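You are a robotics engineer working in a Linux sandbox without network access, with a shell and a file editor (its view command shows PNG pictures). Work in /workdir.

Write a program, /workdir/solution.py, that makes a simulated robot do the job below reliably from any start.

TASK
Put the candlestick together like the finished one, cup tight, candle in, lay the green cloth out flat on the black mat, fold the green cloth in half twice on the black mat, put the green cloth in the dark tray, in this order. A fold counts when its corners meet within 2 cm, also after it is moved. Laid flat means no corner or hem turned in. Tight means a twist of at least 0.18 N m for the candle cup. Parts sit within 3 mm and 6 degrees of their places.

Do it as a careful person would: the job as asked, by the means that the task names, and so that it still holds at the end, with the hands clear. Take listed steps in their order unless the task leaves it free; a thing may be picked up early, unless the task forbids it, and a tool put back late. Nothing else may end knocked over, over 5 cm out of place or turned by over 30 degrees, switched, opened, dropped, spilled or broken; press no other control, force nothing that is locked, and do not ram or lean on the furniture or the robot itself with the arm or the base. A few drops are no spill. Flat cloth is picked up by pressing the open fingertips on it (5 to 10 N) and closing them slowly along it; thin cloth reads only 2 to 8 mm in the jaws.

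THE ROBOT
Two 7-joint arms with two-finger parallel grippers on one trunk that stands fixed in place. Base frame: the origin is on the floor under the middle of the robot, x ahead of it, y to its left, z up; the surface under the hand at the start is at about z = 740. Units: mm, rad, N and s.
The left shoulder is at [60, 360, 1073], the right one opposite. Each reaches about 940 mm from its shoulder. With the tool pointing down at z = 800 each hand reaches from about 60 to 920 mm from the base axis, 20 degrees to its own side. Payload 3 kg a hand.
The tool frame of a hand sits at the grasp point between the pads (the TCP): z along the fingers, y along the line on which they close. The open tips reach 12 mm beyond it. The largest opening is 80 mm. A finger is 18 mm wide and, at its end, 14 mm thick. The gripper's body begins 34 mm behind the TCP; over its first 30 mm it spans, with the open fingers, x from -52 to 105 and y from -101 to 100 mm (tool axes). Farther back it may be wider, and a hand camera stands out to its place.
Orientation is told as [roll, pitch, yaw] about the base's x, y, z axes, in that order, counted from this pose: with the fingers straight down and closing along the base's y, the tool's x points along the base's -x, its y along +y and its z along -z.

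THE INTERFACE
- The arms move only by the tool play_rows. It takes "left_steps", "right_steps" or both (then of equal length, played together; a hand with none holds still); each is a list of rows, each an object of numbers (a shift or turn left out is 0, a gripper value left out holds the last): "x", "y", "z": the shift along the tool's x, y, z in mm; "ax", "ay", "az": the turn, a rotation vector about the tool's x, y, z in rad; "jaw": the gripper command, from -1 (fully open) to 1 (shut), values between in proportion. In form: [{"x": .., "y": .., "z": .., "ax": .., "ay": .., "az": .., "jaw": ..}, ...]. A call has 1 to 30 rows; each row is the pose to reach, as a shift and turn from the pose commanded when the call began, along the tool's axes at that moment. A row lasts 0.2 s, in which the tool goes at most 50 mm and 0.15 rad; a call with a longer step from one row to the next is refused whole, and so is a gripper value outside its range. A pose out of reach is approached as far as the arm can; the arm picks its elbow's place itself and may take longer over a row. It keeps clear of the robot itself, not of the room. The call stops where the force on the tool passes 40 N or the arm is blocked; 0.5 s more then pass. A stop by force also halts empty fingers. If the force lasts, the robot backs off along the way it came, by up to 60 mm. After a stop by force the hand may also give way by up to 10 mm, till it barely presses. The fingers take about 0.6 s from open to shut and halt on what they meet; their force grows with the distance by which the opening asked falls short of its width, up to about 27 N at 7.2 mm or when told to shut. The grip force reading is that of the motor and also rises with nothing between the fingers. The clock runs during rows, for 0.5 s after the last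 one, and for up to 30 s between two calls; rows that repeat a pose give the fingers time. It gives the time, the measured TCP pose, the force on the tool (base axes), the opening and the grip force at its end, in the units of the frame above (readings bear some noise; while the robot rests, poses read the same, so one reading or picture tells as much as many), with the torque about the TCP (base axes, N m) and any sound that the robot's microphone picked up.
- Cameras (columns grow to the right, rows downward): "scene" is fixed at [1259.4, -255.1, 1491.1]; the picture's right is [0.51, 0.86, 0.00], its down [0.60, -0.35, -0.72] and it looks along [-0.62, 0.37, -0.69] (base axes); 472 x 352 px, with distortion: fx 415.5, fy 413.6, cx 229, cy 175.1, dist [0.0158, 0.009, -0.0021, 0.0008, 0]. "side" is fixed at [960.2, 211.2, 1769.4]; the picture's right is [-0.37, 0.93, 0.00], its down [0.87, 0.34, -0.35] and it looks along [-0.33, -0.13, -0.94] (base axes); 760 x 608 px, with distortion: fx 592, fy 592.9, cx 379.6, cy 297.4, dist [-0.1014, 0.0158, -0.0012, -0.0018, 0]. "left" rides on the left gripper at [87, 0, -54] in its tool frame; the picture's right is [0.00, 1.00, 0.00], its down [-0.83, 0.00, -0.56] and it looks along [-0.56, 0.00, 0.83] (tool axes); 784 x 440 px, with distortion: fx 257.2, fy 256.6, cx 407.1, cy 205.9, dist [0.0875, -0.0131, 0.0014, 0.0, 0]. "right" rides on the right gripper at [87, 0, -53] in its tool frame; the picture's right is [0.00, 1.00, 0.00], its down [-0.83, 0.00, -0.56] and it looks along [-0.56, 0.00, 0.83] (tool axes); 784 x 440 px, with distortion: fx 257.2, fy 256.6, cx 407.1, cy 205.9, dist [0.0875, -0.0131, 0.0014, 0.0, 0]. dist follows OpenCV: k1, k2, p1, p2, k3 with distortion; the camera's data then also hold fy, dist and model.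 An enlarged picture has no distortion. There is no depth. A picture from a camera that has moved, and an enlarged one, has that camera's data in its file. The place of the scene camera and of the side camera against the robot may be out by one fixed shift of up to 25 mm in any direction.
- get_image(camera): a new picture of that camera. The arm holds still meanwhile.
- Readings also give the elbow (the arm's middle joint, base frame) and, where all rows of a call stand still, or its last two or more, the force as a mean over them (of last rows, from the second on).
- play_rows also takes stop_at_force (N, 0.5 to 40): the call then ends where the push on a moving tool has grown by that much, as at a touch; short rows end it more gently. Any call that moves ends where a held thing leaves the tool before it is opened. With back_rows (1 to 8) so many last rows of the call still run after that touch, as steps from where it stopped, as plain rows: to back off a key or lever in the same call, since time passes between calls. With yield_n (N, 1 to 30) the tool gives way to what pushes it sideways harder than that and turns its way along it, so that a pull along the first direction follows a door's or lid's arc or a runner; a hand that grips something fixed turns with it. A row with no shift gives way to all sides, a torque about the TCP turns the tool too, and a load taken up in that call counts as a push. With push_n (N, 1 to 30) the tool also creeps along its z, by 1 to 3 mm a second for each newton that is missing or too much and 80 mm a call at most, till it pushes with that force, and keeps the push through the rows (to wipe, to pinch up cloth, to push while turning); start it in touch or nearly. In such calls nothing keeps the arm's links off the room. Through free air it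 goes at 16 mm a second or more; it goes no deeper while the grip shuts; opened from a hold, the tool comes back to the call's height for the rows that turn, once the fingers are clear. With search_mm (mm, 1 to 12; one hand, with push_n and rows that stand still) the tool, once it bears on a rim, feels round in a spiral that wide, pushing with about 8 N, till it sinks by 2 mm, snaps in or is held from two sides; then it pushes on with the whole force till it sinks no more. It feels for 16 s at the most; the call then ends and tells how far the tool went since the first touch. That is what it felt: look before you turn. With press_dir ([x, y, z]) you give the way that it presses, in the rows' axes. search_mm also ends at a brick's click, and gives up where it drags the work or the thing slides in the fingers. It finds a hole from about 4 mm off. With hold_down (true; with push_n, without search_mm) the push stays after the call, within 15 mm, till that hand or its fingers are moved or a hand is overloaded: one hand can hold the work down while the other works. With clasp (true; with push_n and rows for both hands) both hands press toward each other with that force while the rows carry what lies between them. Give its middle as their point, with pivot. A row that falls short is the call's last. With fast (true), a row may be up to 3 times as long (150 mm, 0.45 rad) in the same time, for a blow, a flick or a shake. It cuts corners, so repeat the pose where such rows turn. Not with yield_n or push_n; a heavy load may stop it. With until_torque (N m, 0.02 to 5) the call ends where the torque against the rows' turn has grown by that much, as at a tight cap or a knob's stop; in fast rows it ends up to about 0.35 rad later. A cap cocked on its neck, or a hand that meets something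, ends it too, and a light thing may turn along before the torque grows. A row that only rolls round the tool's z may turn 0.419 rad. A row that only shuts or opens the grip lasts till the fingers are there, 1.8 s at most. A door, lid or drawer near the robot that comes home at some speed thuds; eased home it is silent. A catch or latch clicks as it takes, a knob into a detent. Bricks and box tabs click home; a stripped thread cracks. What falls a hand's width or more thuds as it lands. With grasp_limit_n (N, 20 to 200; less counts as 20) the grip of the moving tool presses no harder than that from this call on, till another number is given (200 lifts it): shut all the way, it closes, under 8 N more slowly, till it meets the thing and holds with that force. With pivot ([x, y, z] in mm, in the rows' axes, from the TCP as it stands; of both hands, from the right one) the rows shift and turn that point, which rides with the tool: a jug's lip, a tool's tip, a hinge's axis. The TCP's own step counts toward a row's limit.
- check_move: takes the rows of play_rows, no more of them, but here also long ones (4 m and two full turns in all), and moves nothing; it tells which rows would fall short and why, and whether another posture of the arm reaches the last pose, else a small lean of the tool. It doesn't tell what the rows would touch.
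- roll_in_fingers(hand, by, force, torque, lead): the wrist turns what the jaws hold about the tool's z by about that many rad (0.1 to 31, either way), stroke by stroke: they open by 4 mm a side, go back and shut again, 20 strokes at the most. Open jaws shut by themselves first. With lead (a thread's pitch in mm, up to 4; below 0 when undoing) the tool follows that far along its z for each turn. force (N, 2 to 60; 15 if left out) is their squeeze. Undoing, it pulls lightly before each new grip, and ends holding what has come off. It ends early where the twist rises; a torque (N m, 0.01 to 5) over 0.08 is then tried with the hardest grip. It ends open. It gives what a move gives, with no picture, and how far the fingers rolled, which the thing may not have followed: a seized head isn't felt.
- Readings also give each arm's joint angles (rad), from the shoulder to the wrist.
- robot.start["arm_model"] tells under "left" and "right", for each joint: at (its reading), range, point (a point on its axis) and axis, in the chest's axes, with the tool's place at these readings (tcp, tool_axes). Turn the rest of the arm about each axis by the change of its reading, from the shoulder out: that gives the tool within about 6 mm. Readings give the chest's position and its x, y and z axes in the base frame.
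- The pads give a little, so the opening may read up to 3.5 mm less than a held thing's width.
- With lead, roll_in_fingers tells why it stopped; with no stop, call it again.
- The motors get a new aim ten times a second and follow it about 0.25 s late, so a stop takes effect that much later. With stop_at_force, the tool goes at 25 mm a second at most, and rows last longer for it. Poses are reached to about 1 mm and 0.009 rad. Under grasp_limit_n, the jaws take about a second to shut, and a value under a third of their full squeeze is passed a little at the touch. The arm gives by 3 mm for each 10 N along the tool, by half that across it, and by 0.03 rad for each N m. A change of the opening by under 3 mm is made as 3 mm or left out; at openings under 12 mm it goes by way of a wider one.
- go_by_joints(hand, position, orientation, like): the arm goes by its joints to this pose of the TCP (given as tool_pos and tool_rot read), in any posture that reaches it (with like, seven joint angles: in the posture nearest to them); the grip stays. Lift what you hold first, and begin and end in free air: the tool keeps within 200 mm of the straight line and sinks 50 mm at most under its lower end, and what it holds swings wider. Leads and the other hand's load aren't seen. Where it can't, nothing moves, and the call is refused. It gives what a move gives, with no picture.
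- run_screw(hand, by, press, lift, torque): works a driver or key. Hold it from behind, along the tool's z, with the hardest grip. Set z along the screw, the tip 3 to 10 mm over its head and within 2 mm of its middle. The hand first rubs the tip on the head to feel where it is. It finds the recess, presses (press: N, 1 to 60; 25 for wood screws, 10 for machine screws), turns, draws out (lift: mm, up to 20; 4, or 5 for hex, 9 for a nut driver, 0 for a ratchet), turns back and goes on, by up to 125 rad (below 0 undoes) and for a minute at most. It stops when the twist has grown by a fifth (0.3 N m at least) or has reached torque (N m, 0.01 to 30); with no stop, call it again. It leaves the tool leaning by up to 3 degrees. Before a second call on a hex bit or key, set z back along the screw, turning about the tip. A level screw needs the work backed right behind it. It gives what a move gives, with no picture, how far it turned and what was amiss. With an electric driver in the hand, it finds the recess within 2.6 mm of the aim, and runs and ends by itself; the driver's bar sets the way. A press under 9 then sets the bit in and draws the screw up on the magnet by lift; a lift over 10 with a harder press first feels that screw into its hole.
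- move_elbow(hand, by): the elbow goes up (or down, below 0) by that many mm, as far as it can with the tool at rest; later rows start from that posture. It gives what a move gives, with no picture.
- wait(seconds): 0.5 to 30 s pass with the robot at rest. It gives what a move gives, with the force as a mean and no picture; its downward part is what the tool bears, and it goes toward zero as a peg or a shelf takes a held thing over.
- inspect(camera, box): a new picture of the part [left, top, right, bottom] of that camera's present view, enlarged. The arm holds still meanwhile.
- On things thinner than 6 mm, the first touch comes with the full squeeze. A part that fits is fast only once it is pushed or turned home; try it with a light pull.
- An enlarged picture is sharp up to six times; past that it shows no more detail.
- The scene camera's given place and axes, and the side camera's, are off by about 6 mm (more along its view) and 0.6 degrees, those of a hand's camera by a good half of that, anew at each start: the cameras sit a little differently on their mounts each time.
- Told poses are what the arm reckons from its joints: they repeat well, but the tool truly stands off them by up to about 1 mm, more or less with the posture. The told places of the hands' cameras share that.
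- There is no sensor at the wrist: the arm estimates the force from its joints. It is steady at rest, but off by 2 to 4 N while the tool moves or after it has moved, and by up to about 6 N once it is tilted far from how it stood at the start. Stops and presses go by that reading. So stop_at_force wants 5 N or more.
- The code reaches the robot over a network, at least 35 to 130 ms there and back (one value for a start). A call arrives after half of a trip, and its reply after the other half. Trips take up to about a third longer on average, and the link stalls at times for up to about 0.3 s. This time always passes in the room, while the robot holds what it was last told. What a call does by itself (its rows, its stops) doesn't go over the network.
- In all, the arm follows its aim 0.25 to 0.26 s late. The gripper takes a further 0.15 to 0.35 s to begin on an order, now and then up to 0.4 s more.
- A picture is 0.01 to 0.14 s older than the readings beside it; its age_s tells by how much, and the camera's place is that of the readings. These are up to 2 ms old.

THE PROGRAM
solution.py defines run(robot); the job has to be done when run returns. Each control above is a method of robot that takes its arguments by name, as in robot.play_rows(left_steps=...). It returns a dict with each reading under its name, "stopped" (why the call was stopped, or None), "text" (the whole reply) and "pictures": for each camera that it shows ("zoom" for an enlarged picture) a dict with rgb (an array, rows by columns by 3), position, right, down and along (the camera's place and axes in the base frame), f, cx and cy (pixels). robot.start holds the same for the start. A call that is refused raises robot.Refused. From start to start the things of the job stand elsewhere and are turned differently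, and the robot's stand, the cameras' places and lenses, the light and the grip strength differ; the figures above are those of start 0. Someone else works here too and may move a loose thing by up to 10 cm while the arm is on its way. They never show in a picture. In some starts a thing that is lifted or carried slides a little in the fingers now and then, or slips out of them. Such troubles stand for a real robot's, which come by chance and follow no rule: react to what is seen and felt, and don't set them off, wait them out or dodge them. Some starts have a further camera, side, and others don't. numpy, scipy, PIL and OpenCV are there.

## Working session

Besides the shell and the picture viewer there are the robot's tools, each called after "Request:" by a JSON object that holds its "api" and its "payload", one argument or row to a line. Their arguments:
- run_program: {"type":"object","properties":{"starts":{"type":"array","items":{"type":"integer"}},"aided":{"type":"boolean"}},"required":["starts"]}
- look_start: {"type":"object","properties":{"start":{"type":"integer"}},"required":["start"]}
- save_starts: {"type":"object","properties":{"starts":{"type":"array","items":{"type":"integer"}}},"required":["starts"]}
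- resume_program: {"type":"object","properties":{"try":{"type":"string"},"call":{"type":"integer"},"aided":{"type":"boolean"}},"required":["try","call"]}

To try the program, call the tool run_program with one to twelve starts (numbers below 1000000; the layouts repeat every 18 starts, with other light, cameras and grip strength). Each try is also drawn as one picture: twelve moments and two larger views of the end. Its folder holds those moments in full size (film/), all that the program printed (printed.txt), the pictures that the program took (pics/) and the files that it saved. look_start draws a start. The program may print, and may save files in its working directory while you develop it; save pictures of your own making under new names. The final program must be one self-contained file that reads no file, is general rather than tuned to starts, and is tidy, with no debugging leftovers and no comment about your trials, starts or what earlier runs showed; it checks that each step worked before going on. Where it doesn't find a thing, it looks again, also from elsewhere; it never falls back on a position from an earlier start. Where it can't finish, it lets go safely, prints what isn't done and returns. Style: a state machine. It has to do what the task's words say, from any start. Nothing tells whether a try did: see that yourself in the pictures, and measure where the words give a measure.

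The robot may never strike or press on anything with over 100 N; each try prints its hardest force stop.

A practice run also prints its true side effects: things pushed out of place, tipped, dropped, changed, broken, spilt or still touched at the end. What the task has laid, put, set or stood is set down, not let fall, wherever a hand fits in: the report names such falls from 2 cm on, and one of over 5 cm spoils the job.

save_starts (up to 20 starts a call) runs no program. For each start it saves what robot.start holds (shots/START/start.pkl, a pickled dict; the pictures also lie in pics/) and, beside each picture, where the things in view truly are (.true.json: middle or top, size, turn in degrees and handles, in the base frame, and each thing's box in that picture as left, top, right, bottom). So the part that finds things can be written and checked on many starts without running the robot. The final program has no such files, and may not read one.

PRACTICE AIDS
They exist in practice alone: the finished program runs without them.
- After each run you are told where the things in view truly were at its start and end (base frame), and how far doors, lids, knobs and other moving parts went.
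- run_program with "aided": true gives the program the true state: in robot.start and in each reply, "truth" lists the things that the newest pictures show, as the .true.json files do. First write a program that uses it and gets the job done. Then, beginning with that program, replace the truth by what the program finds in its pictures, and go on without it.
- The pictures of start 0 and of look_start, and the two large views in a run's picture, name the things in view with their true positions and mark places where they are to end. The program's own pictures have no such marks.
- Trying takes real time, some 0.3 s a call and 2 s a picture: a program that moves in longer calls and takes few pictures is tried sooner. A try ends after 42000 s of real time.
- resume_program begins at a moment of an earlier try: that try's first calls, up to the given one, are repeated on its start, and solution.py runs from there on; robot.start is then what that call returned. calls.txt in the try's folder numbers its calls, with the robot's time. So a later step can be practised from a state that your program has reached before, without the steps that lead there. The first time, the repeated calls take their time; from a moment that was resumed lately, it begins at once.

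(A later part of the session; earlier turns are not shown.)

```bash
cd /workdir; sed -n 300,561p src/60_candlestick.py; cat dev/full.py; cat dev/dbg.py
```

```text
        """Places for the held part and poses of the hand that fit there, best first."""
        bench, part = self.bench, self.held
        radius = max(part.radius, part.height / 2) + 15.0 if fallen else part.radius
        swings = [turned.swung(angle) for angle in sorted(np.arange(-4.8, 4.9, 0.4), key=abs)] if fallen else [None]
        tried = np.zeros((0, 2))
        for place in bench.free_places(radius, wish, enough):
            near = 480.0 < norm(place - SHOULDER["right"][:2]) < 775.0
            if not near or np.any(np.linalg.norm(tried - place, axis=1) < 18.0) or not suits(place):
                continue
            tried = np.r_[tried, [place]]
            for pose in (self.over(place, 0.0, swing) for swing in swings):
                outward = pose.lean @ way(heading("right", place)) >= 0.5 * norm(pose.lean) - 0.3
                if (outward and (yaw_allowed("right", pose) or not fallen) and reach_left("right", pose) >= 5.0
                        and bench.room_for("right", pose, min(self.width + 18.0, 80.0)) >= 10.0):
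                    yield place, pose

    def set_down(self, righting=(0.0, 0.0), suits=lambda place: True, wish=None, enough=45.0):
        """Put the held part down where it can be grasped well, having turned it toward upright as told."""
        part, arms = self.held, self.arms
        shoulder = SHOULDER["right"][:2]
        turned = Pose(self.hand.point, self.hand.yaw, self.hand.lean - righting)
        fallen = bool(norm(righting) or self.lean_of_load(turned).any())
        if wish is None:
            wish = shoulder + (640.0 if fallen else 700.0) * unit(self.hand.point[:2] - shoulder)

        def will_do(place, pose):
            stance = Stance(part, self.bench.spot(place), self.lean_of_load(pose))
            grasp = next(iter(self.grasps(stance)), None)
            return (grasp and grasp.room >= 10.0 and (not stance.tilt or grasp.righting.any())
                    and (not fallen or arms.can_follow({"right": [pose.moved(UP * 60.0), pose]})))

        options = list(itertools.islice(self.ways_down(turned, fallen, suits, wish, enough), 60))
        if not options:
            raise Setback("there is no free place for the " + part.name)
        place, pose = next((option for option in options if will_do(*option)), options[0])
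        self.travel(self.over(place, self.SLID, pose))
        arms.move("right", self.over(place, 4.0), step=5.0, stop_at_force=9.0)
        arms.move("right", self.over(place, -1.5), step=1.5, stop_at_force=6.0)
        self.note(part, arms.pose("right").place(self.load).mean((0, 1)), self.lean_of_load(self.hand))
        self.let_go(min(self.width + 18.0, 80.0))
        if fallen:
            self.find()

    def clear_way(self, part):
        """Where there is no room to grasp a part, move aside another that is in the way, or else drag it free."""
        stance = self.stances[part]
        room = self.room_to_grasp(stance)
        if room >= 4.0:
            return
        for other in [other for other in self.stances if other not in (part, FOOT)]:
            if self.room_to_grasp(stance, (other.name,)) >= 4.0 and self.room_to_grasp(self.stances[other]) >= 2.0:
                grasp = self.grasps(stance, (other.name,))[0]
                taken = KDTree(hand_points(grasp.pose, grasp.opening)[:, :2])
                self.set_down(self.pick(other).righting, lambda place: taken.query(place)[0] > other.radius + 30.0)
                return
        if room < 2.0 and part is not FOOT:
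            self.drag_free(part)

    def pressing_poses(self, stance):
        """The roomiest poses that have the lowest edge of the shut fingertips on top of a part."""
        bench, top = self.bench, at(stance.place, stance.points[..., 2].max())
        out, rated = heading("right", top), []
        leans = [tilt * way(out + aside) for tilt in (0.3, 0.55, 0.8, 1.0) for aside in (0.0, -0.6, 0.6)]
        for lean, turn in itertools.product([np.zeros(2)] + leans, np.arange(*YAW_RANGE["right"], 0.3)):
            tips = hand_points(Pose(np.zeros(3), out + turn, lean), 0.0, slice(2))
            pose = Pose(top - tips[tips[:, 2] < tips[:, 2].min() + 1.0].mean(0), out + turn, lean)
            if reach_left("right", pose) > 2.0 and bench.resting(pose, 0.0, bench.mat_z).point[2] < pose.point[2]:
                rated.append((bench.room_for("right", pose, 0.0, (stance.part.name,)), pose))
        rated.sort(key=lambda pair: 12.0 * norm(pair[1].lean) - min(pair[0], 15.0))
        return [pose for room, pose in rated if room >= 3.0][:8]

    def way_out(self, stance):
        """A short stroke that takes a part to where it can be grasped, and the pose in which it begins."""
        bench, ignore, poses = self.bench, (stance.part.name,), self.pressing_poses(stance)
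        body = stance.points.reshape(-1, 3)[::3]
        for far in (35.0, 60.0, 90.0):
            strokes = [at(np.outer(np.linspace(0.0, far, 6), way(angle)), 0.0) for angle in np.arange(0.0, 6.2, 0.39)]
            rated = [([bench.room(body + step, ignore) for step in steps], steps) for steps in strokes]
            for rooms, steps in sorted(rated, key=lambda pair: -sum(pair[0])):
                goal = Stance(stance.part, stance.spot + steps[-1], stance.lean)
                if (min(rooms[1:]) < min(rooms[0] + 1.0, 3.0) or norm(goal.place - SHOULDER["right"][:2]) > 850.0
                        or not bench.grid.lookup(bench.top, goal.place - [40.0, 0.0], False)):
                    continue
                pose = next((pose for pose in poses if reach_left("right", pose.moved(steps[-1])) > 0.0 and all(
                    bench.room_for("right", pose.moved(step), 0.0, ignore) >= 3.0 for step in steps)), None)
                if pose and self.room_to_grasp(goal) >= 8.0:
                    return pose, steps[-1]
        raise Setback("the " + stance.part.name + " is hemmed in or out of reach")

    def drag_free(self, part):
        """Press the shut fingers on a part and draw it to where it can be grasped."""
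        pose, stroke = self.way_out(self.stances[part])
        self.arms.jaws(0.0, "right")
        self.travel(pose.moved(UP * 15.0))
        self.arms.move("right", pose.moved(-UP * 4.0), step=2.0, stop_at_force=6.0)
        self.arms.move("right", self.hand.moved(stroke), step=5.0, push_n=7.0, press_dir=(-UP @ pose.axes).tolist())
        self.bench.rise("right")
        self.find()

    def take(self, part):
        """Get a part upright into the upright hand, fetching it nearer and righting it first if need be."""
        for _ in range(6):
            self.clear_way(part)
            grasp = self.pick(part)
            if not grasp.pose.lean.any() and not self.lean_of_load(self.hand).any():
                return
            self.set_down(grasp.righting)
        raise Setback("the " + part.name + " could not be taken upright")

    def put_back(self):
        """After a setback: what the hand still holds is put on the table."""
        if self.held and self.holds():
            self.bench.rise("right")
            self.set_down()
        self.held, self.load = None, np.zeros((0, 3))
        self.arms.jaws(min(self.arms.width("right") + 16.0, 80.0), "right")
        self.bench.rise("right")

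    # Building ----------------------------------------------------------------------------------------------------

    def suits_foot(self, place, room=15.0):
        """Whether the finished candlestick would be out of the way of the work on the mat, with room round it."""
        bench = self.bench
        poses = [Pose(at(place, bench.table_z + 140.0), yaw) for yaw in np.arange(0.0, 6.2, 0.7)]
        return (bench.mat.outside(place) > 155.0 + 5.0 * room and place[1] < bench.mat.centre[1]
                and all(bench.room_for("right", pose, 50.0, (FOOT.name,)) >= room for pose in poses))

    def foot_stands_clear(self):
        """Once the collar is on, the foot cannot be carried by its rod any more and has to do where it is."""
        return self.foot_placed and (COLLAR in self.stack or self.suits_foot(self.stances[FOOT].place, 4.0))

    def stand_foot(self):
        self.take(FOOT)
        self.set_down(suits=self.suits_foot, wish=self.bench.mat.centre + [-150.0, -480.0], enough=20.0)
        self.true_up_camera()
        self.foot_placed = True

    def bottom(self):
        """How high the held part's bottom is over the foot's."""
        return self.arms.pose("right").place(self.load[0].mean(0))[2] - self.stances[FOOT].spot[2]

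    def lower(self, entry, end, deep):
        """Lower the held part onto the rod or into the cup, feeling for the way in where it stays on the rim."""
        arms, self.over_foot = self.arms, self.held
        above = entry + self.SLID
        self.sight_from_above(FOOT, self.over(self.stances[FOOT].place, max(self.LOOK - self.held.grip, above)))
        place = self.stances[FOOT].place
        self.move(self.over(place, above), step=30.0)
        arms.move("right", self.over(place, entry + 10.0), step=5.0, stop_at_force=7.0)
        arms.centre("right", self.load[0].mean(0), place)
        if self.sight(FOOT, 6.0) > 3.5:
            raise Setback("the foot was moved")
        self.note(FOOT, place)
        for feeling in ({}, {}, {"search_mm": 5.0}, {"search_mm": 5.0}):
            arms.move("right", self.hand.moved(UP * (end - self.bottom())), step=4.0, stop_at_force=7.0)
            self.check_hold()
            if self.bottom() < deep:
                return
            arms.play({"right": [self.hand] * 2}, push_n=7.0, **feeling)
        if not self.has_caught():
            raise Setback("the " + self.held.name + " did not go in")

    def has_caught(self):
        """Whether a light pull finds the held part fast on the foot, as when it has slid in the fingers and so is
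        deeper than it seems."""
        start = self.hand
        self.arms.move("right", start.moved(UP * 7.0), step=2.0, rest=3)
        caught = self.arms.force("right")[2] < -6.0
        if caught:
            self.arms.move("right", start, step=2.0, stop_at_force=20.0)
        return caught

    def seat(self, part):
        """From now on the part belongs to the foot."""
        self.forget(part)
        self.stack.append(part)
        self.held = self.over_foot = None
        self.note(FOOT, self.stances[FOOT].place)

    def thread(self, part):
        """Slide a part down the rod as far as the hand can follow it."""
        self.take(part)
        end = max(self.SEAT[part] - 2.0, ROD_TOP - self.PALM - part.grip)
        self.lower(ROD_TOP, end, min(end + 12.0, ROD_TOP - 11.0))
        self.seat(part)
        self.let_go(part.width + 18.0)

    def yaw_range(self):
        return heading("right", self.stances[FOOT].place) + np.array(YAW_RANGE["right"])

    def set_on_cup(self):
        """Set the cup on the rod's thread and give it a first turn."""
        self.take(CUP)
        self.travel(Pose(self.stances[FOOT].spot + self.LOOK * UP, self.yaw_range()[1]))
        self.lower(ROD_TOP, self.SEAT[CUP] - 2.0, ROD_TOP - 3.5)
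        self.seat(CUP)
        self.turn_cup(2 * math.pi, self.PRESS)
        self.let_go(CUP.width + 18.0)

    def grip_cup(self):
        """Take the cup anew, with the wrist wound back."""
        arms, high = self.arms, self.yaw_range()[1]
        arms.jaws(CUP.width + 20.0, "right")
        self.sight_from_above(FOOT, Pose(self.stances[FOOT].spot + self.LOOK * UP, high))
        self.move(Pose(self.stances[FOOT].spot + (self.SEAT[CUP] + CUP.grip + 2.0) * UP, high), step=15.0)
        arms.centre("right", np.zeros(3), self.stances[FOOT].place)
        arms.jaws(0.0, "right")
        if abs(arms.width("right") - CUP.width) > 4.0:
            raise Setback("the fingers missed the cup")

    def turn_cup(self, angle, press):
        """Turn the cup under pressure, no farther than the wrist goes."""
        arms, before = self.arms, self.hand.yaw
        if arms.force("right")[2] < press - 6.0:
            arms.play({"right": [self.hand] * 4}, push_n=press)
        arms.roll("right", max(-angle, self.yaw_range()[0] - before), 0.3, push_n=press)
        self.screwed += before - self.hand.yaw
        self.note(FOOT, self.stances[FOOT].place)

    def twist_cup(self):
        """Turn the cup on in small steps under pressure.  Tells whether the twist shows it to be tight."""
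        lowest = self.stances[FOOT].spot[2] + self.SEAT[CUP] + CUP.grip - 8.0
        twists = []
        while self.hand.yaw > self.yaw_range()[0] + 0.2 and self.hand.point[2] > lowest:
            self.turn_cup(0.2, self.PRESS)
            twists.append(self.arms.twist("right"))
            if len(twists) >= 5 and np.mean(twists[-5:]) > self.TWIST:
                return True
        return len(twists) >= 3 and np.mean(twists[-3:]) > self.TWIST

    def tighten_cup(self):
        for _ in range(12):
            self.grip_cup()
            if self.screwed < self.THREAD - 0.5:
                self.turn_cup(self.THREAD - self.screwed, 6.0)
            else:
                self.tight = self.twist_cup()
            self.let_go(CUP.width + 20.0)
            if self.tight:
                return
        raise Setback("the cup does not get tight")

    def put_in_candle(self):
        self.take(CANDLE)
        self.lower(self.SEAT[CUP] + CUP.height, self.SEAT[CANDLE] - 2.0, self.SEAT[CANDLE] + 10.0)
        self.arms.play({"right": [self.hand] * 6}, push_n=15.0)
        self.seat(CANDLE)
        self.let_go(CANDLE.width + 18.0)

    def check_candle(self):
        """The candle must be seen standing on the foot's axis, as deep as the cup lets it."""
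        hidden = self.SEAT[CUP] + CUP.height - self.SEAT[CANDLE]
        profile = tuple((max(height - hidden, 0.0), radius) for height, radius in CANDLE.profile)
        for yaw in (self.hand.yaw, 0.0, 1.5):
            self.sight_from_above(FOOT, Pose(self.stances[FOOT].spot + self.bench.CRUISE * UP, yaw))
            seated = Stance(dataclasses.replace(CANDLE, profile=profile),
                            self.stances[FOOT].spot + (self.SEAT[CANDLE] + hidden) * UP)
            fit, seen = locate([self.arms.zoom("right", seated.points.reshape(-1, 1, 3) + 12.0 * SQUARE)], seated, 8.0)
            if fit > 0.4 and norm(seen.place - seated.place) < 4.5:
                return
        self.over_foot = self.stack.pop()
        raise Setback("the candle does not stand in the cup")
def cloth_report(job,spy,label):
    s=job.shape; t=spy.truth.get('green cloth',{}); P,g=s.meeting_points(); sides=np.linalg.norm(P-np.roll(P,-1,0),axis=1)
    log('MEAS',json.dumps(dict(label=label,n=spy.n,shot=_shots[0],t=spy.clock,folds=job.folds,sides=sides.round(1).tolist(),gaps=g.round(1).tolist(),area=round(s.area),pts=P.round(1).tolist(),misfit=round(s.misfit(job.SIZES[job.folds]),1),faults=s.corner_faults().round(1).tolist() if s.area>.9*292**2 else None,corners=t.get('own_corners'),open=t.get('lies_open'))))
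import json
def watched(robot):
    spy=Spy(robot); job=Job(spy); watch_stick(spy,job.stick); watch_cloth(spy); last=['']
    su=job.cloth.standing_up
    def su2(s): r=su(s); log('STANDING',round(r,1)); return r
    job.cloth.standing_up=su2
    def hook(name):
        f=getattr(job,name)
        def g():
            log('STATE',name,'t',spy.clock,'rt',round(_time.time()-_T0))
            try: r=f()
            except Exception as e:
                log('SETBACK',name,e,'' if isinstance(e,Setback) else _tb.format_exc()); last[0]='setback'; raise
            if name=='survey': b=job.bench; log('mat',b.mat,{h:np.r_[e[:3],e[3:]*1000] for h,e in b.arms.camera_error.items()}); log('table',b.table_z,b.tray)
            if name in('judge_open_cloth','judge_strip','judge_packet'): cloth_report(job,spy,last[0])
            elif name!='put_cloth_down': last[0]=name if name!='spread' else 'trail' if not job.cloth.areas else 'toward' if job.cloth.turn_over else 'away'
            job.cloth.label=last[0]
            return r
        setattr(job,name,g)
    for s in State:
        if s is not State.END: hook(s.name.lower())
    return spy,job
def run(robot):
    spy,job=watched(robot); attempt=job.attempt; wins=[0]
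    def again(state):
        new=attempt(state); rt=_time.time()-_T0
        if new is State.END and all(job.done.values()):
            log('JOB DONE',spy.clock); print('DONE',spy.clock)
            if rt<BUDGET-1800: job.near_misses=0; return State.UNFOLD
        if new in(State.SPREAD,State.UNFOLD) and rt>BUDGET: return State.END
        return new
    job.attempt=again
    try: job.run()
    except Exception: log(_tb.format_exc()); print(_tb.format_exc()[-300:])
BUDGET=8000
_shots=[0]
def top_picture(spy,view,shape,label,z):
    t=spy.truth.get('green cloth',{}); L=CLOTH_SIDE
    log(label,'area',round(shape.area/L/L,2),'truth',t.get('own_corners'),t.get('lies_open')); r=Rectangle.around(shape.outline); log('RECT',_shots[0]+1,spy.n,r.centre,r.size,round(r.yaw,2),round(shape.area/r.size.prod(),3),'top',t.get('top_z'))
    im=np.ascontiguousarray(view.sample(at(shape.grid.xy,z)))
    px=lambda p:tuple(int(q) for q in (np.asarray(p)[:2]-shape.grid.low)[::-1])
    tips=shape.tips()
    for p in tips: cv2.circle(im,px(p.point),7,(255,0,0))
    for p in t.get('own_corners',[]): cv2.drawMarker(im,px(p),(255,0,255),cv2.MARKER_TILTED_CROSS,7)
    im=np.ascontiguousarray(im[::-1,::-1][110:-110,110:-110])
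    for p in tips:
        if p.likeness>0.4: u,v=px(p.point); cv2.putText(im,f'{p.likeness*10:.0f}',(549-u+6,549-v+6),0,0.6,(255,255,0),2)
    cv2.putText(im,f"{label} {shape.area/L/L:.2f} {t.get('lies_open')} #{spy.n}",(3,20),0,0.7,(255,255,0),2)
    _shots[0]+=1; cv2.imwrite(f'top_{_shots[0]:02d}.png',im[:,:,::-1])
def watch_cloth(spy):
    init=Shape.__init__
    def keep(self,view,z,*a): self.view=view; self.z=z; init(self,view,z,*a)
    Shape.__init__=keep
    def wrapm(name,after):
        f=getattr(ClothWork,name)
        def g(self,*a,**k):
            log('>',name,*[x for x in a if isinstance(x,(str,float))]); r=f(self,*a,**k); after(self,a,r); return r
        setattr(ClothWork,name,g)
    wrapm('look',lambda s,a,r: (top_picture(spy,r.view,r,getattr(s,'label',''),r.z),setattr(s,'label','again')))
    wrapm('pinch',lambda s,a,r: log('pinched',{h:(s.arms.width(h),g.pose.point[:2],g.inward,round(g.pose.yaw,1)) for h,g in a[0].items()}))
    wrapm('stretch',lambda s,a,r: log('span',round(r)))
    wrapm('close_on',lambda s,a,r: log('closed',{h:(s.arms.width(h),s.arms.reading[h+'_gripper_force']) for h in a[0]}))
def quick_survey(b):
    a=b.arms
    views=[a.view(a.reading['pictures'][h],h) for h in HANDS]
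    b.mat=find_mat(views,b.table_z); c=b.mat.centre
    b.park('left','right')
    for p in [b.overhead('left',c+[-15,20]),Pose(at(c+[-60,230],1060),-1.57)]:
        b.cruise('left',p); views.append(a.look('left'))
    b.park('left')
    for p in [Pose(at(c+[-130,-130],1060),0),Pose(at(c+[-20,-170],1060),1.57),b.overhead('right',c+[-15,-20])]:
        b.cruise('right',p); views.append(a.look('right'))
    b.mat,a.camera_error=fit_mat_and_cameras(views,b.mat,b.table_z)
    log('mat',b.mat,{h:np.r_[e[:3],e[3:]*1000] for h,e in a.camera_error.items()})
    b.note_tray(Rectangle(c+[-5,310],np.array([225.,225]),0)); b.top=b.grid.xy[...,0]>560
def clear_foot(b,spy,foot):
    a=b.arms; S=np.array([612.,b.mat.centre[1]-435]); y=0.3
    b.cruise('right',Pose(at(foot,1060),y),width=30); a.move('right',Pose(at(foot,866),y)); a.jaws(0,'right')
    a.move('right',Pose(at(foot,1000),y),Pose(at(S,1000),y),Pose(at(S,872),y),step=30); a.move('right',Pose(at(S,866),y),step=3); a.jaws(40,'right'); b.rise('right')
    b.standing['foot']=[(S,46,26),(S,4,141)]
def side_shot(spy,b,name,pts):
    a=b.arms; b.park('right'); p=np.mean(pts,0)
    b.cruise('left',Pose(at(p+[-215,0],1060),-math.pi,(0.45,0)),width=80); a.move('left',Pose(at(p+[-125,0],810),-math.pi,(0.45,0)))
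    v=a.zoom('left',np.r_[at(pts,740),at(pts,790)]); cv2.imwrite(f'side_{name}.png',v.rgb[:,:,::-1]); b.rise('left')
```

```bash
cd /workdir; cat src/70_cloth.py
```

```text
# ---------------------------------------------------------------------------------------------------------------
# The cloth
# ---------------------------------------------------------------------------------------------------------------

@dataclass
class Grip:
    """Where a hand pinches: one fingertip on the cloth, the other just outside its edge."""
    pose: Pose
    inward: np.ndarray
    opening: float
    cost: float
    inset: float = 0.0  # along the hem, from the tip that it stands for


class ClothWork:
    """Spreads, folds and puts away the cloth, judging each step by a picture from above."""

    OPENING = 44.0
    OUTSIDE = 5.0  # from the outer fingertip to the cloth's edge
    INSET = 14.0  # from the middle of the fingers to the edge beside them
    CORNER_INSET = 38.0  # the same at the cloth's own corners, which keep a curl if they are pinched
    PRESS = 7.0
    TUCK = 48.0  # a pinch at an edge takes up this much of the cloth
    FOLD_OPENING = 46.0
    FOLD_INSET = 26.0  # nearer to the hem, the pinch may catch a slanting wrinkle
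    APEX_INSET = 10.0  # the apex is the middle of the first fold, where all layers are joined
    ARCH_HEIGHT = 55.0
    ARCH_INSET = 110.0
    ARCH_OPENING = 37.0
    ARCH_LEANS = (0.1, 0.52)  # one behind the other, the hands have to lean apart
    LETTING_GO = ((12, 0), (12, 5), (18, 8), (24, 11), (30, 14), (36, 17), (36, 20), (36, 22))  # opening and way ahead
    INTO_TRAY = (((-45.0, -80.0), 62.0, 0.9), ((-50.0, -10.0), 62.0, 0.7), ((-15.0, 35.0), 55.0, 0.3),
                 ((40.0, 62.0), 42.0, 0.0))  # the apex's place, height and turn

    def __init__(self, bench):
        self.bench, self.arms = bench, bench.arms
        self.let_go = []  # (place, corner likeness) of what the hands held last
        self.missed = []  # grips that closed on nothing
        self.areas = []
        self.turn_over = False  # whether the cloth has to be turned over before it is laid out again

    def seen_from(self, hand, middle, size=None):
        """The cloth in a picture from above a place, enlarged to a square of the given size; None if it does not show."""
        bench, z = self.bench, self.bench.mat_z + 4.0
        bench.park(*(other for other in HANDS if other != hand))
        bench.cruise(hand, bench.overhead(hand, middle - [15.0, 0.0], 400.0 if size else 470.0), width=80.0)
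        view = self.arms.zoom(hand, at(middle, z) + size / 2 * SQUARE) if size else self.arms.look(hand)
        return Shape.seen_in(view, z, middle)

    def look(self, hand, middle, size):
        """The cloth from above: enlarged if it lies where it is expected, else wherever wider views show it."""
        shape = self.seen_from(hand, middle, size)
        if shape and shape.whole:
            return shape
        for hand, middle in ((hand, (middle + shape.centre) / 2 - [10.0, 0.0] if shape else middle),
                             ("left", self.bench.tray.centre), ("right", self.bench.mat.centre - [100.0, 200.0])):
            if shape := self.seen_from(hand, middle):
                return shape
        raise Setback("the green cloth is not to be seen")

    # Pinching ----------------------------------------------------------------------------------------------------

    def grips_at(self, hand, middle, inward, opening):
        """The ways in which a hand can close along a direction at a place."""
        bench, grips = self.bench, []
        tips = middle + np.outer([-1, 1], inward) * (opening / 2 + 7.0)
        if not bench.grid.lookup(bench.top, tips, False).all():
            return grips
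        ground = max(bench.spot(tip)[2] for tip in tips)
        for yaw in wrap(angle_of(inward) - math.pi / 2) + math.pi * np.arange(-2, 3):
            outward = way(yaw) * math.copysign(1.0, way(yaw) @ way(heading(hand, middle)))
            for tilt in np.arange(0.0, 0.55, 0.05):
                pose = Pose(at(middle, ground + TIP), yaw, tilt * outward)
                if yaw_allowed(hand, pose) and reach_left(hand, pose) > 5.0:
                    pose = bench.resting(pose, opening, ground)
                    if all(bench.room_for(hand, pose, width) >= 5.0 for width in (opening, opening / 2, 0.0)):
                        again = sum(norm(old.pose.point - pose.point) < 35.0 and old.inward @ inward > 0.9
                                    for old in self.missed)
                        grips.append(Grip(pose, inward, opening, tilt + 0.5 * again))
                    break
        return grips

    def grips_on(self, hand, shape, tip):
        """Pinches at a tip.  They close along the threads, for a fold across them can leave a kink."""
        near = tip.point + self.INSET * math.sqrt(2) * tip.inward
        opening = self.OPENING + min(16.0, 8.0 * sum(norm(old.pose.point[:2] - near) < 50.0 for old in self.missed))
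        inset = self.CORNER_INSET if tip.likeness > 0.45 else self.INSET
        grips = []
        for angle in shape.weave(near) + math.pi / 2 * np.arange(4):
            inward = way(angle)
            if inward @ tip.inward > 0.4:
                start = near + (inset - self.INSET) * left_of(inward) * math.copysign(1.0, left_of(inward) @ tip.inward)
                edge = next((d for d in range(1, 36) if not shape.covers(start - d * inward)), 36)
                middle = start + (opening / 2 - edge - self.OUTSIDE) * inward
                if shape.covers(middle + (opening / 2 + 5.0) * inward):
                    grips += [dataclasses.replace(grip, inset=inset) for grip in self.grips_at(hand, middle, inward, opening)]
        return grips

    def approach(self, grips):
        """The way to the grips: one hand after the other at cruising height, then down together."""
        above = {hand: self.bench.aloft(hand, grip.pose.point, grip.pose.yaw) for hand, grip in grips.items()}
        down = {hand: [grip.pose.moved(UP * 80.0), grip.pose.moved(UP * 14.0)] for hand, grip in grips.items()}
        return above, down

    def can_reach(self, grips, then=()):
        above, down = self.approach(grips)
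        arms, bench = self.arms, self.bench
        if len(grips) == 2:
            turned = bench.parking("left", above["left"].yaw)
            paths = {"left": [arms.aim["left"], turned, above["left"]], "right": [above["right"]] * 3}
        elif "left" in grips:
            paths = {"left": [arms.aim["left"], above["left"]], "right": [bench.parking("right")] * 2}
            down["right"] = [bench.parking("right")] * 2
        else:
            paths = {"right": [above["right"]]}
        return arms.can_follow({hand: path + down[hand] + [poses[hand] for poses in then]
                                for hand, path in paths.items()})

    def pinch(self, grips, lift=25.0):
        if "right" not in grips:
            self.bench.park("right")
        self.go_to(grips)
        self.close_on(grips, lift)

    def go_to(self, grips):
        above, down = self.approach(grips)
        for hand in sorted(grips, reverse=True):
            self.bench.cruise(hand, above[hand], width=grips[hand].opening)
        if self.arms.follow(down) or self.arms.fell_short:
            raise Setback("the way down to the cloth was blocked")

    def close_on(self, grips, lift):
        """Press the open fingertips on the cloth, close them slowly along it and lift a little."""
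        arms = self.arms
        arms.follow({hand: [grip.pose.moved(UP * 5.0)] for hand, grip in grips.items()}, step=10.0)
        shares = np.array([1.0, 1.0, 1.0, 1.0, 0.75, 0.5, 0.0])
        arms.play({hand: [arms.aim[hand]] * len(shares) for hand in grips},
                  {hand: shares * grip.opening for hand, grip in grips.items()}, push_n=self.PRESS, grasp_limit_n=200.0)
        arms.jaws(0.0, *grips)
        arms.follow({hand: [arms.aim[hand].moved(UP * lift)] for hand in grips}, step=13.0)
        empty = [grip for hand, grip in grips.items() if not self.holds(hand)]
        if empty:
            self.missed += empty
            self.release(grips)
            raise Setback("the fingers closed on nothing")
        self.missed = []

    def holds(self, hand):
        return 0.4 < self.arms.width(hand) < 25.0

    def release(self, hands, z=None, hover=4.0, widest=56.0, stroke=None):
        """Set down what the hands hold, open them as far as there is room, maybe stroke away, and lift them off."""
        arms, bench = self.arms, self.bench
        z = bench.mat_z if z is None else z
        ends = {hand: bench.resting(arms.aim[hand], widest, z, hover) for hand in hands}
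        opening = next((width for width in np.arange(widest, 16.0, -8.0)
                        if all(bench.room_for(hand, pose, width) >= 5.0 for hand, pose in ends.items())), 16.0)
        arms.follow({hand: [pose] for hand, pose in ends.items()}, step=12.0)
        arms.jaws(opening, *hands)
        for hand in hands if stroke is not None else ():
            end = self.reaching(hand, ends[hand].point + stroke, ends[hand].yaw)
            ends[hand] = end.at_height(max(end.point[2], bench.resting(end, opening, z, hover).point[2]))
        arms.follow({hand: [end.moved(UP * up) for up in (0.0, 15.0, 55.0)] for hand, end in ends.items()}, step=15.0)
        bench.rise(*hands)

    def carry(self, paths, step=30.0):
        stopped = self.arms.follow(paths, step=step)
        if not all(self.holds(hand) for hand in paths):
            raise Setback("the cloth slipped out of the fingers")
        if stopped:
            stopped = self.arms.follow({hand: path[-1:] for hand, path in paths.items()}, step=step)
        astray = max(norm(self.arms.pose(hand).point - path[-1].point) for hand, path in paths.items())
        if stopped or astray > 20.0 or not all(self.holds(hand) for hand in paths):
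            raise Setback("the hands were stopped while they carried the cloth")

    def reaching(self, hand, point, yaw):
        """The pose nearest to upright at a point, or as near to the point as the arm gets with the hand off the mat."""
        point = np.array(point, float)
        while (pose := within_reach(hand, point, yaw, most=0.95)) is None:
            point[0] -= 4.0
        return pose.at_height(max(point[2], self.bench.resting(pose, 0.0, self.bench.mat_z + 3.0).point[2]))

    # Spreading ---------------------------------------------------------------------------------------------------

    def trail(self, hand):
        """Let the cloth hang from one hand, then draw it across the mat so that its lowest corner trails."""
        bench, here = self.bench, self.arms.aim[hand]
        ends = {"left": [(-175, -150), (65, 105)], "right": [(-165, 175), (25, -125)]}[hand]
        start, end = bench.mat.centre + np.array(ends, float)
        low, high = np.array(YAW_RANGE[hand]) + sorted((heading(hand, start), heading(hand, end)), reverse=True)
        yaw = float(np.clip(here.yaw, low, high))
        way_points = [at(here.point, bench.mat_z + 220.0), at(start, bench.mat_z + 400.0)]
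        self.carry({hand: [self.reaching(hand, point, yaw) for point in way_points]}, 44.0)
        way_points = [at(start + 0.25 * (end - start), bench.mat_z + 340.0), at(end, bench.mat_z + 40.0)]
        self.carry({hand: [self.reaching(hand, point, yaw) for point in way_points]})
        self.release([hand], hover=10.0)
        return end

    def shake_out(self, shape, tips):
        """With one hand: from a true corner if one shows, else from the tip that hung lowest, else from the middle."""
        self.areas, self.turn_over = [], False
        origin = self.let_go[0][0] if self.let_go else shape.centre
        reach = max((norm(tip.point - origin) for tip in tips), default=0.0)
        choices = [(grip.cost - 1.5 * max(tip.likeness - 0.4, 0) - norm(tip.point - origin) / reach
                    + (0.3 if hand == "right" else 0.0) + 0.02 * abs(grip.pose.yaw - self.arms.aim[hand].yaw),
                    hand, grip, tip) for tip in tips for hand in HANDS for grip in self.grips_on(hand, shape, tip)]
        free = self.bench.grid.lookup(self.bench.top & (self.bench.padded[2][1] < 0), shape.grid.xy, False)
        depth = ndimage.distance_transform_edt(shape.mask & free)
        middle = shape.grid.xy[np.unravel_index(np.argmax(depth), depth.shape)]
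        choices += [(0.2 + grip.cost, hand, grip, Tip(middle, way(0.0), np.eye(2), 0.0)) for hand in HANDS for turn in (0, 1)
                    for grip in self.grips_at(hand, middle, way(shape.weave(middle) + turn * math.pi / 2), 64.0)]
        for _, hand, grip, tip in sorted(choices, key=lambda choice: choice[0])[:10]:
            if self.can_reach({hand: grip}):
                self.pinch({hand: grip})
                self.let_go = [(self.trail(hand), tip.likeness)]
                return
        raise Setback("no part of the cloth can be pinched")

    def line(self, x, height, span, yaws):
        """Both hands side by side over the mat."""
        middle = self.bench.mat.centre[1] - 12.0 + max(0.0, span - 290.0) / 4
        poses = {hand: self.reaching(hand, (x, middle + side * span / 2, self.bench.mat_z + height), yaws[hand])
                 for hand, side in zip(HANDS, (1, -1))}
        x = min(pose.point[0] for pose in poses.values())
        return {hand: self.reaching(hand, (x, *pose.point[1:]), pose.yaw) for hand, pose in poses.items()}

    def carry_both(self, lines, step=30.0):
        self.carry({hand: [poses[hand] for poses in lines] for hand in HANDS}, step)

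    def hanging(self, grips):
        """The yaws and the span with which both hands first hold up the cloth."""
        across = (grips["left"].pose.point - grips["right"].pose.point)[:2]
        turn = wrap(math.pi / 2 - angle_of(across))
        return {hand: grip.pose.yaw + turn for hand, grip in grips.items()}, norm(across) - 8.0

    def pair_up(self, shape, pairs):
        """Grips for both hands on the best pair of tips that they can take together; the pairs come with a cost."""
        options = functools.cache(lambda hand, k: self.grips_on(hand, shape, tips[k]))
        tips = [tip for _, left, right in pairs for tip in (left, right)]
        number = {id(tip): k for k, tip in enumerate(tips)}
        choices = []
        for cost, left, right in sorted(pairs, key=lambda pair: pair[0])[:14]:
            across = unit(left.point - right.point)
            for both in itertools.product(options("left", number[id(left)]), options("right", number[id(right)])):
                askew = sum(0.01 * grip.inset * abs(grip.inward @ across) - 0.05 * side * grip.pose.axes[:2, 0] @ across
                            for grip, side in zip(both, (1, -1)))
                choices.append((cost + askew + both[0].cost + both[1].cost, dict(zip(HANDS, both)), (left, right)))
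        asked = 0
        for _, grips, chosen in sorted(choices, key=lambda choice: choice[0]):
            yaws, span = self.hanging(grips)
            lines = [self.line(self.bench.mat.centre[0] + x, 330.0, span, yaws) for x in (-150.0, 60.0)]
            opening = max(grip.opening for grip in grips.values())
< truncated lines 253-300 >
...0].max() + 14.0
        if self.turn_over:
            end = near + self.TUCK
            self.carry_both([self.line(end + 295.0, 290.0, span, yaws)], 30.0)
            stops = ((265, 245), (205, 205), (50, 62), (0, 24))
            self.carry_both([self.line(end + x, height, span, yaws) for x, height in stops], 35.0)
            self.release(HANDS, widest=40.0, hover=5.0, stroke=(-45.0, 0.0, 2.0))
        else:
            end = near + CLOTH_SIDE - self.TUCK + 22.0
            self.carry_both([self.line(out, 330.0, span, yaws)], 30.0)
            stops = ((out, 120), (out + 90, 80), (end - 40, 40), (end, 26))
            self.carry_both([self.line(x, height, span, yaws) for x, height in stops], 35.0)
            self.release(HANDS, widest=32.0, hover=6.0, stroke=(45.0, 0.0, 2.0))
        self.let_go = [(arms.aim[hand].point[:2], tip.likeness) for hand, tip in zip(HANDS, tips)]

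    def pairs(self, shape, tips):
        """Pairs of places to hold the cloth up by, with their costs: the best are the two ends of one hem."""
        def worth(tip):
            return max([tip.likeness] + [0.75 * was for place, was in self.let_go if norm(place - tip.point) < 70.0])

        def along_side(tip, other):
            return float((tip.sides @ unit(other.point - tip.point)).max() > 0.95) * min(1.0, worth(tip) + 0.3)

        couples = [(-worth(one) - worth(other), one, other) for one, other in itertools.combinations(tips, 2)]
        couples += [(-1.2 * tip.likeness, tip, end) for tip in tips if tip.likeness > 0.6 for end in shape.hem_ends(tip)]
        pairs = []
        for cost, one, other in couples:
            length = norm(one.point - other.point)
            cost += max(0.0, CLOTH_SIDE - length) / 250.0 + 0.8 * (length > CLOTH_SIDE + 35.0)
            cost -= 0.25 * (along_side(one, other) + along_side(other, one))
            for left, right in ((one, other), (other, one)):
                across = unit(left.point - right.point)
                if length > 150.0 and across[1] > -0.25:
                    pairs.append((cost + 0.15 * (1 - across[1]), left, right))
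        return pairs

    def open_further(self, shape):
        """One step toward a flat cloth.  A folded side hem would stay folded between two hands."""
        tips = shape.tips()
        share = shape.area / CLOTH_SIDE ** 2
        self.areas.append(share)
        stalled = len(self.areas) > 3 and max(self.areas[-3:]) < min(0.92, max(self.areas[:-3]) + 0.03)
        frame = Rectangle.around(shape.outline)
        side_folded = 0.7 < share < 0.92 and frame.size[1] < CLOTH_SIDE - 20.0 and shape.area > 0.92 * frame.size.prod()
        if share > 0.27 and not stalled and not side_folded:
            grips, chosen = self.pair_up(shape, self.pairs(shape, tips))
            if grips:
                return self.spread(grips, chosen)
        self.shake_out(shape, tips)

    def smooth(self, shape, corners, layers):
        """Press these corners down with shut fingers; a single layer is stroked outward first."""
        arms, bench = self.arms, self.bench
        points = shape.meeting_points()[0][corners]
        for hand, side in (("right", -1), ("left", 1)):
            mine = points[side * (points[:, 1] - bench.mat.centre[1] + 70.0) > 0]
            for number, corner in enumerate(mine):
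                inward, ground = unit(shape.centre - corner), bench.spot(corner)[2]
                end = self.reaching(hand, at(corner + 14.0 * inward, ground + TIP), heading(hand, corner) - side * 3.0)
                end = bench.resting(end.moved(at(-TIP * end.lean, 0.0)), 0.0, ground, 3.0 + 2.0 * layers)
                start = end.moved(at(45.0 * inward, 0.0) if layers == 1 else 20.0 * UP)
                if number == 0:
                    bench.park(*(other for other in HANDS if other != hand))
                    bench.cruise(hand, bench.aloft(hand, start.point, start.yaw), width=0.0)
                if min(bench.room_for(hand, pose, 0.0) for pose in (start, end)) >= 4.0:
                    if (arms.move(hand, start.moved(UP * 45.0)) or arms.move(hand, start, end, step=12.0)
                            or arms.play({hand: [arms.aim[hand]] * 4}, push_n=self.PRESS)):
                        raise Setback("the way to a corner of the cloth was blocked")
                    arms.move(hand, end.moved(UP * 45.0), step=25.0)

    def put_down(self):
        """After a setback: whatever the hands still hold is brought over the mat and laid down there."""
        arms, bench = self.arms, self.bench
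        holding = [hand for hand in HANDS if self.holds(hand)]
        if holding:
            middle = np.mean([arms.aim[hand].point for hand in holding], 0)
            settled = middle[2] < bench.mat_z + 75.0 and bench.mat.outside(middle[:2]) < -40.0
            if len(holding) == 1 and not settled:
                self.draw_back(*(hand for hand in HANDS if hand not in holding))
                self.let_go = [(self.trail(holding[0]), 0.0)]
                return
            for goal in () if settled else (middle[:2], bench.mat.centre - [70.0, 0.0]):
                shift = at(goal, bench.mat_z + 200.0) - np.mean([arms.aim[hand].point for hand in holding], 0)
                self.carry({hand: [arms.aim[hand].moved(shift)] for hand in holding})
            self.release(holding, hover=15.0, widest=32.0)
        self.draw_back(*HANDS)

    def draw_back(self, *hands):
        """Park empty hands; a low right hand may be under the left arm, so it first moves out to its side."""
        bench, here = self.bench, self.arms.aim["right"]
        if "right" in hands and here.point[2] < bench.mat_z + 100.0 and abs(here.point[1] - bench.mat.centre[1]) < 60.0:
            self.arms.move("right", here.moved([-40.0, 0.0, 45.0]), here.moved([-60.0, -130.0, 150.0]))
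        bench.park(*hands)

    # Folding -----------------------------------------------------------------------------------------------------

    def draw_in(self, yaws, places, end):
        """Lift the cloth so that it hangs free, and draw it straight in over the table's edge.

        A curve would drag the lower layer aside."""
        z, aim, out = self.bench.mat_z, self.arms.aim, self.before_table
        self.carry({hand: [self.reaching(hand, at(aim[hand].point, z + 185.0), aim[hand].yaw)] for hand in HANDS}, 25.0)
        for leg, step in ((((out, 185),), 30.0), (((out, 75), (out + 90, 55), (end, 30)), 20.0)):
            self.carry({hand: [self.reaching(hand, (x, places[hand], z + height), yaws[hand]) for x, height in leg]
                        for hand in HANDS}, step)

    def lay_ridge(self):
        """Let go of a fold.  The hands go on while they open, so that its ridge falls ahead and not back."""
        arms, bench = self.arms, self.bench
        widths, aheads = zip(*self.LETTING_GO)
        ends = {hand: bench.resting(arms.aim[hand], widths[-1], bench.mat_z, 15.0) for hand in HANDS}
        arms.follow({hand: [end] for hand, end in ends.items()}, step=12.0)
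        arms.play({hand: [end.moved([ahead, 0.0, 0.0]) for ahead in aheads] for hand, end in ends.items()},
                  dict.fromkeys(HANDS, widths))
        if min(arms.width(hand) for hand in HANDS) < widths[-1] - 8.0:
            arms.jaws(widths[-1], *HANDS)
        arms.follow({hand: [drawn_in(hand, end.moved([aheads[-1] + 6.0, 0.0, up])) for up in (15.0, 55.0)]
                     for hand, end in ends.items()}, step=15.0)
        bench.rise(*HANDS)

    def fold_first(self, shape):
        """Both hands take the middles of the side hems."""
        near_right, far_right, far_left, near_left = shape.corners()
        middles = {"left": (near_left + far_left) / 2, "right": (near_right + far_right) / 2}
        across = unit(middles["left"] - middles["right"])
        options = []
        for hand, side in zip(HANDS, (1, -1)):
            edge = next(d for d in range(-25, 100) if shape.covers(middles[hand] - side * d * across))
            middle = middles[hand] - side * (edge + self.FOLD_INSET) * across
            options.append(sorted(self.grips_at(hand, middle, left_of(across), self.FOLD_OPENING),
                                  key=lambda grip: abs(grip.pose.yaw + side * math.pi / 2)))
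        for both in itertools.product(*options):
            grips = dict(zip(HANDS, both))
            if self.can_reach(grips):
                self.pinch(grips)
                yaws, span = self.hanging(grips)
                x, y = self.bench.mat.centre - [34.0, 5.0]
                self.draw_in(yaws, {"left": y + span / 2 + 4.0, "right": y - span / 2 - 4.0}, x)
                return self.lay_ridge()
        raise Setback("the side hems cannot be pinched")

    def left_grip(self, middle, inward, opening):
        grips = self.grips_at("left", middle, inward, opening)
        for grip in sorted(grips, key=lambda grip: grip.cost + abs(grip.pose.yaw)):
            if self.can_reach({"left": grip}):
                return grip
        raise Setback("the folded cloth cannot be pinched")

    def astride(self, middle, height, away, span=0.0, leans=ARCH_LEANS):
        """Both hands astride a line, the left one farther along it, with their cameras outward."""
        return {hand: Pose(at(middle + side * span / 2 * away, self.bench.mat_z + height),
                           angle_of(away) - math.pi * (side > 0), -side * lean * away)
                for hand, side, lean in zip(HANDS, (1, -1), leans)}

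    def take_arch(self, apex, away):
        """On the strip's open side a pinch would raise the upper layer alone.  So the left hand lifts the apex till
        both layers arch, and the right hand, which waits low in front of the strip, nips the arch."""
        arms, bench = self.arms, self.bench
        waiting = self.astride(apex - 205.0 * away, 55.0, away)["right"]
        bench.park("left")
        bench.cruise("right", bench.aloft("right", waiting.point - [0.0, 150.0, 0.0], waiting.yaw), width=self.ARCH_OPENING)
        arms.move("right", waiting.moved([0.0, -110.0, 130.0]), waiting)
        place = apex - self.APEX_INSET * away
        grip = Grip(Pose(at(place, bench.mat_z + TIP), angle_of(away) - math.pi), left_of(away), self.FOLD_OPENING, 0.0)
        self.go_to({"left": grip})
        self.close_on({"left": grip}, 12.0)
        self.carry({"left": [self.astride(place, self.ARCH_HEIGHT, away)["left"]]}, 12.0)
        ends = (bench.resting(self.astride(apex - (self.ARCH_INSET + more) * away, 0.0, away)["right"], 0.0, bench.mat_z, 3.0)
                for more in (0.0, 8.0, 16.0))
        end = next((end for end in ends if arms.can_follow({"right": [end.moved(UP * 38.0), end]})), None)
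        if end is None or arms.move("right", end.moved(UP * 38.0), step=20.0) or arms.move("right", end, step=8.0):
            raise Setback("the way to the arch was blocked")
        self.nip("right", self.ARCH_OPENING)

    def nip(self, hand, opening):
        """Take a ridge that stands already, without rubbing on the upper layer."""
        shares = np.array([1.0, 0.66, 0.33, 0.0])
        self.arms.play({hand: [self.arms.aim[hand]] * len(shares)}, {hand: shares * opening})
        self.arms.jaws(0.0, hand)
        if not self.holds(hand):
            raise Setback("the fingers closed on nothing")

    def fold_second(self, shape):
        """Both hands hold the strip up by its middle, turn a quarter round and draw it in over the table's edge."""
        arms, bench = self.arms, self.bench
        corners = np.array(shape.corners())
        middle, away = corners.mean(0), unit(corners[[1, 2]].sum(0) - corners[[0, 3]].sum(0))
        self.take_arch(middle + away * next(d for d in range(200) if not shape.covers(middle + d * away)), away)
        ridge = arms.aim["left"].point - arms.aim["right"].point
        middle, span = (arms.aim["right"].point + ridge / 2)[:2], norm(ridge) + 2.0
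        level = np.array([0.04, 0.04 + self.ARCH_LEANS[1] - min(math.asin(ridge[2] / norm(ridge)), 0.3)])
        across, end = way(math.pi / 2), bench.mat.centre + [-24.0, 50.0]
        while reach_left("right", self.astride(end + [26.0, 0.0], 15.0, across, span, level)["right"]) < 6.0:
            end -= [0.0, 4.0]
        out = np.array([self.before_table, end[1]])
        self.carry_both([self.astride(middle, height, away, span) for height in (80.0, 180.0)], 20.0)
        turning = [self.astride(middle + share * (out - middle), 185.0, way(angle_of(away) * (1 - share) + share * math.pi / 2),
                                span, level + min(2.0 - 2.0 * share, 1.0) * (self.ARCH_LEANS - level))
                   for share in (0.25, 0.5, 0.75, 1.0)]
        self.carry_both(turning, 25.0)
        stops = ((out, 75.0), (out + [90.0, 0.0], 55.0), (end, 32.0), (end + [24.0, 0.0], 30.0))
        for apart in (0.0, 0.1, 0.2):
            lines = [self.astride(place, height, across, span, level + apart) for place, height in stops]
            if arms.can_follow({hand: [poses[hand] for poses in lines] for hand in HANDS}):
                break
        self.carry_both(lines[:-1], 20.0)
        self.lay_ridge()

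    def standing_up(self, shape):
        """By how many mm the packet's free corner reaches farther out in a slanting view than it does from above:
        a layer that stands up there shows beyond the others."""
        bench, (free, _, apex, _) = self.bench, shape.corners()
        outward = unit(free - apex)
        yaw = wrap(angle_of(outward) + math.pi / 2) - math.pi / 2
        pose = self.reaching("left", at(free - 143.0 * outward, bench.mat_z + 176.0), yaw)
        bench.cruise("left", pose, width=80.0)
        view = self.arms.zoom("left", at(free, bench.mat_z) + 70.0 * SQUARE)
        slanting = Shape.seen_in(view, bench.mat_z + 4.0, free)
        return 0.0 if slanting is None else (slanting.outline @ outward).max() - (shape.outline @ outward).max()

    def stow(self, shape):
        """The left hand takes the packet by its apex and draws it low over the rim; hanging, its layers would part."""
        bench, tray = self.bench, self.bench.tray
        free, _, apex, _ = shape.corners()
        inward, diagonal = unit(free - apex), unit(tray.axes.sum(0))
        grip = self.left_grip(apex + (self.OPENING / 2 - self.OUTSIDE) * inward, inward, self.OPENING)
        self.pinch({"left": grip}, 20.0)
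        start, yaw = grip.pose.point[:2], grip.pose.yaw + wrap(angle_of(-diagonal) - angle_of(inward))
        stops = [(tray.place(place), height, turn) for place, height, turn in self.INTO_TRAY]
        if tray.outside(start) > 0.0:
            stops.insert(0, ((start + tray.place([-30.0, -110.0])) / 2, 50.0, 0.6))
        else:
            stops = stops[-1:]
        self.carry({"left": [self.reaching("left", at(place, bench.mat_z + height), yaw + turn)
                             for place, height, turn in stops]}, 15.0)
        self.release(["left"], z=bench.table_z + TRAY_FLOOR, hover=16.0, widest=24.0, stroke=at(14.0 * diagonal, 10.0))
```

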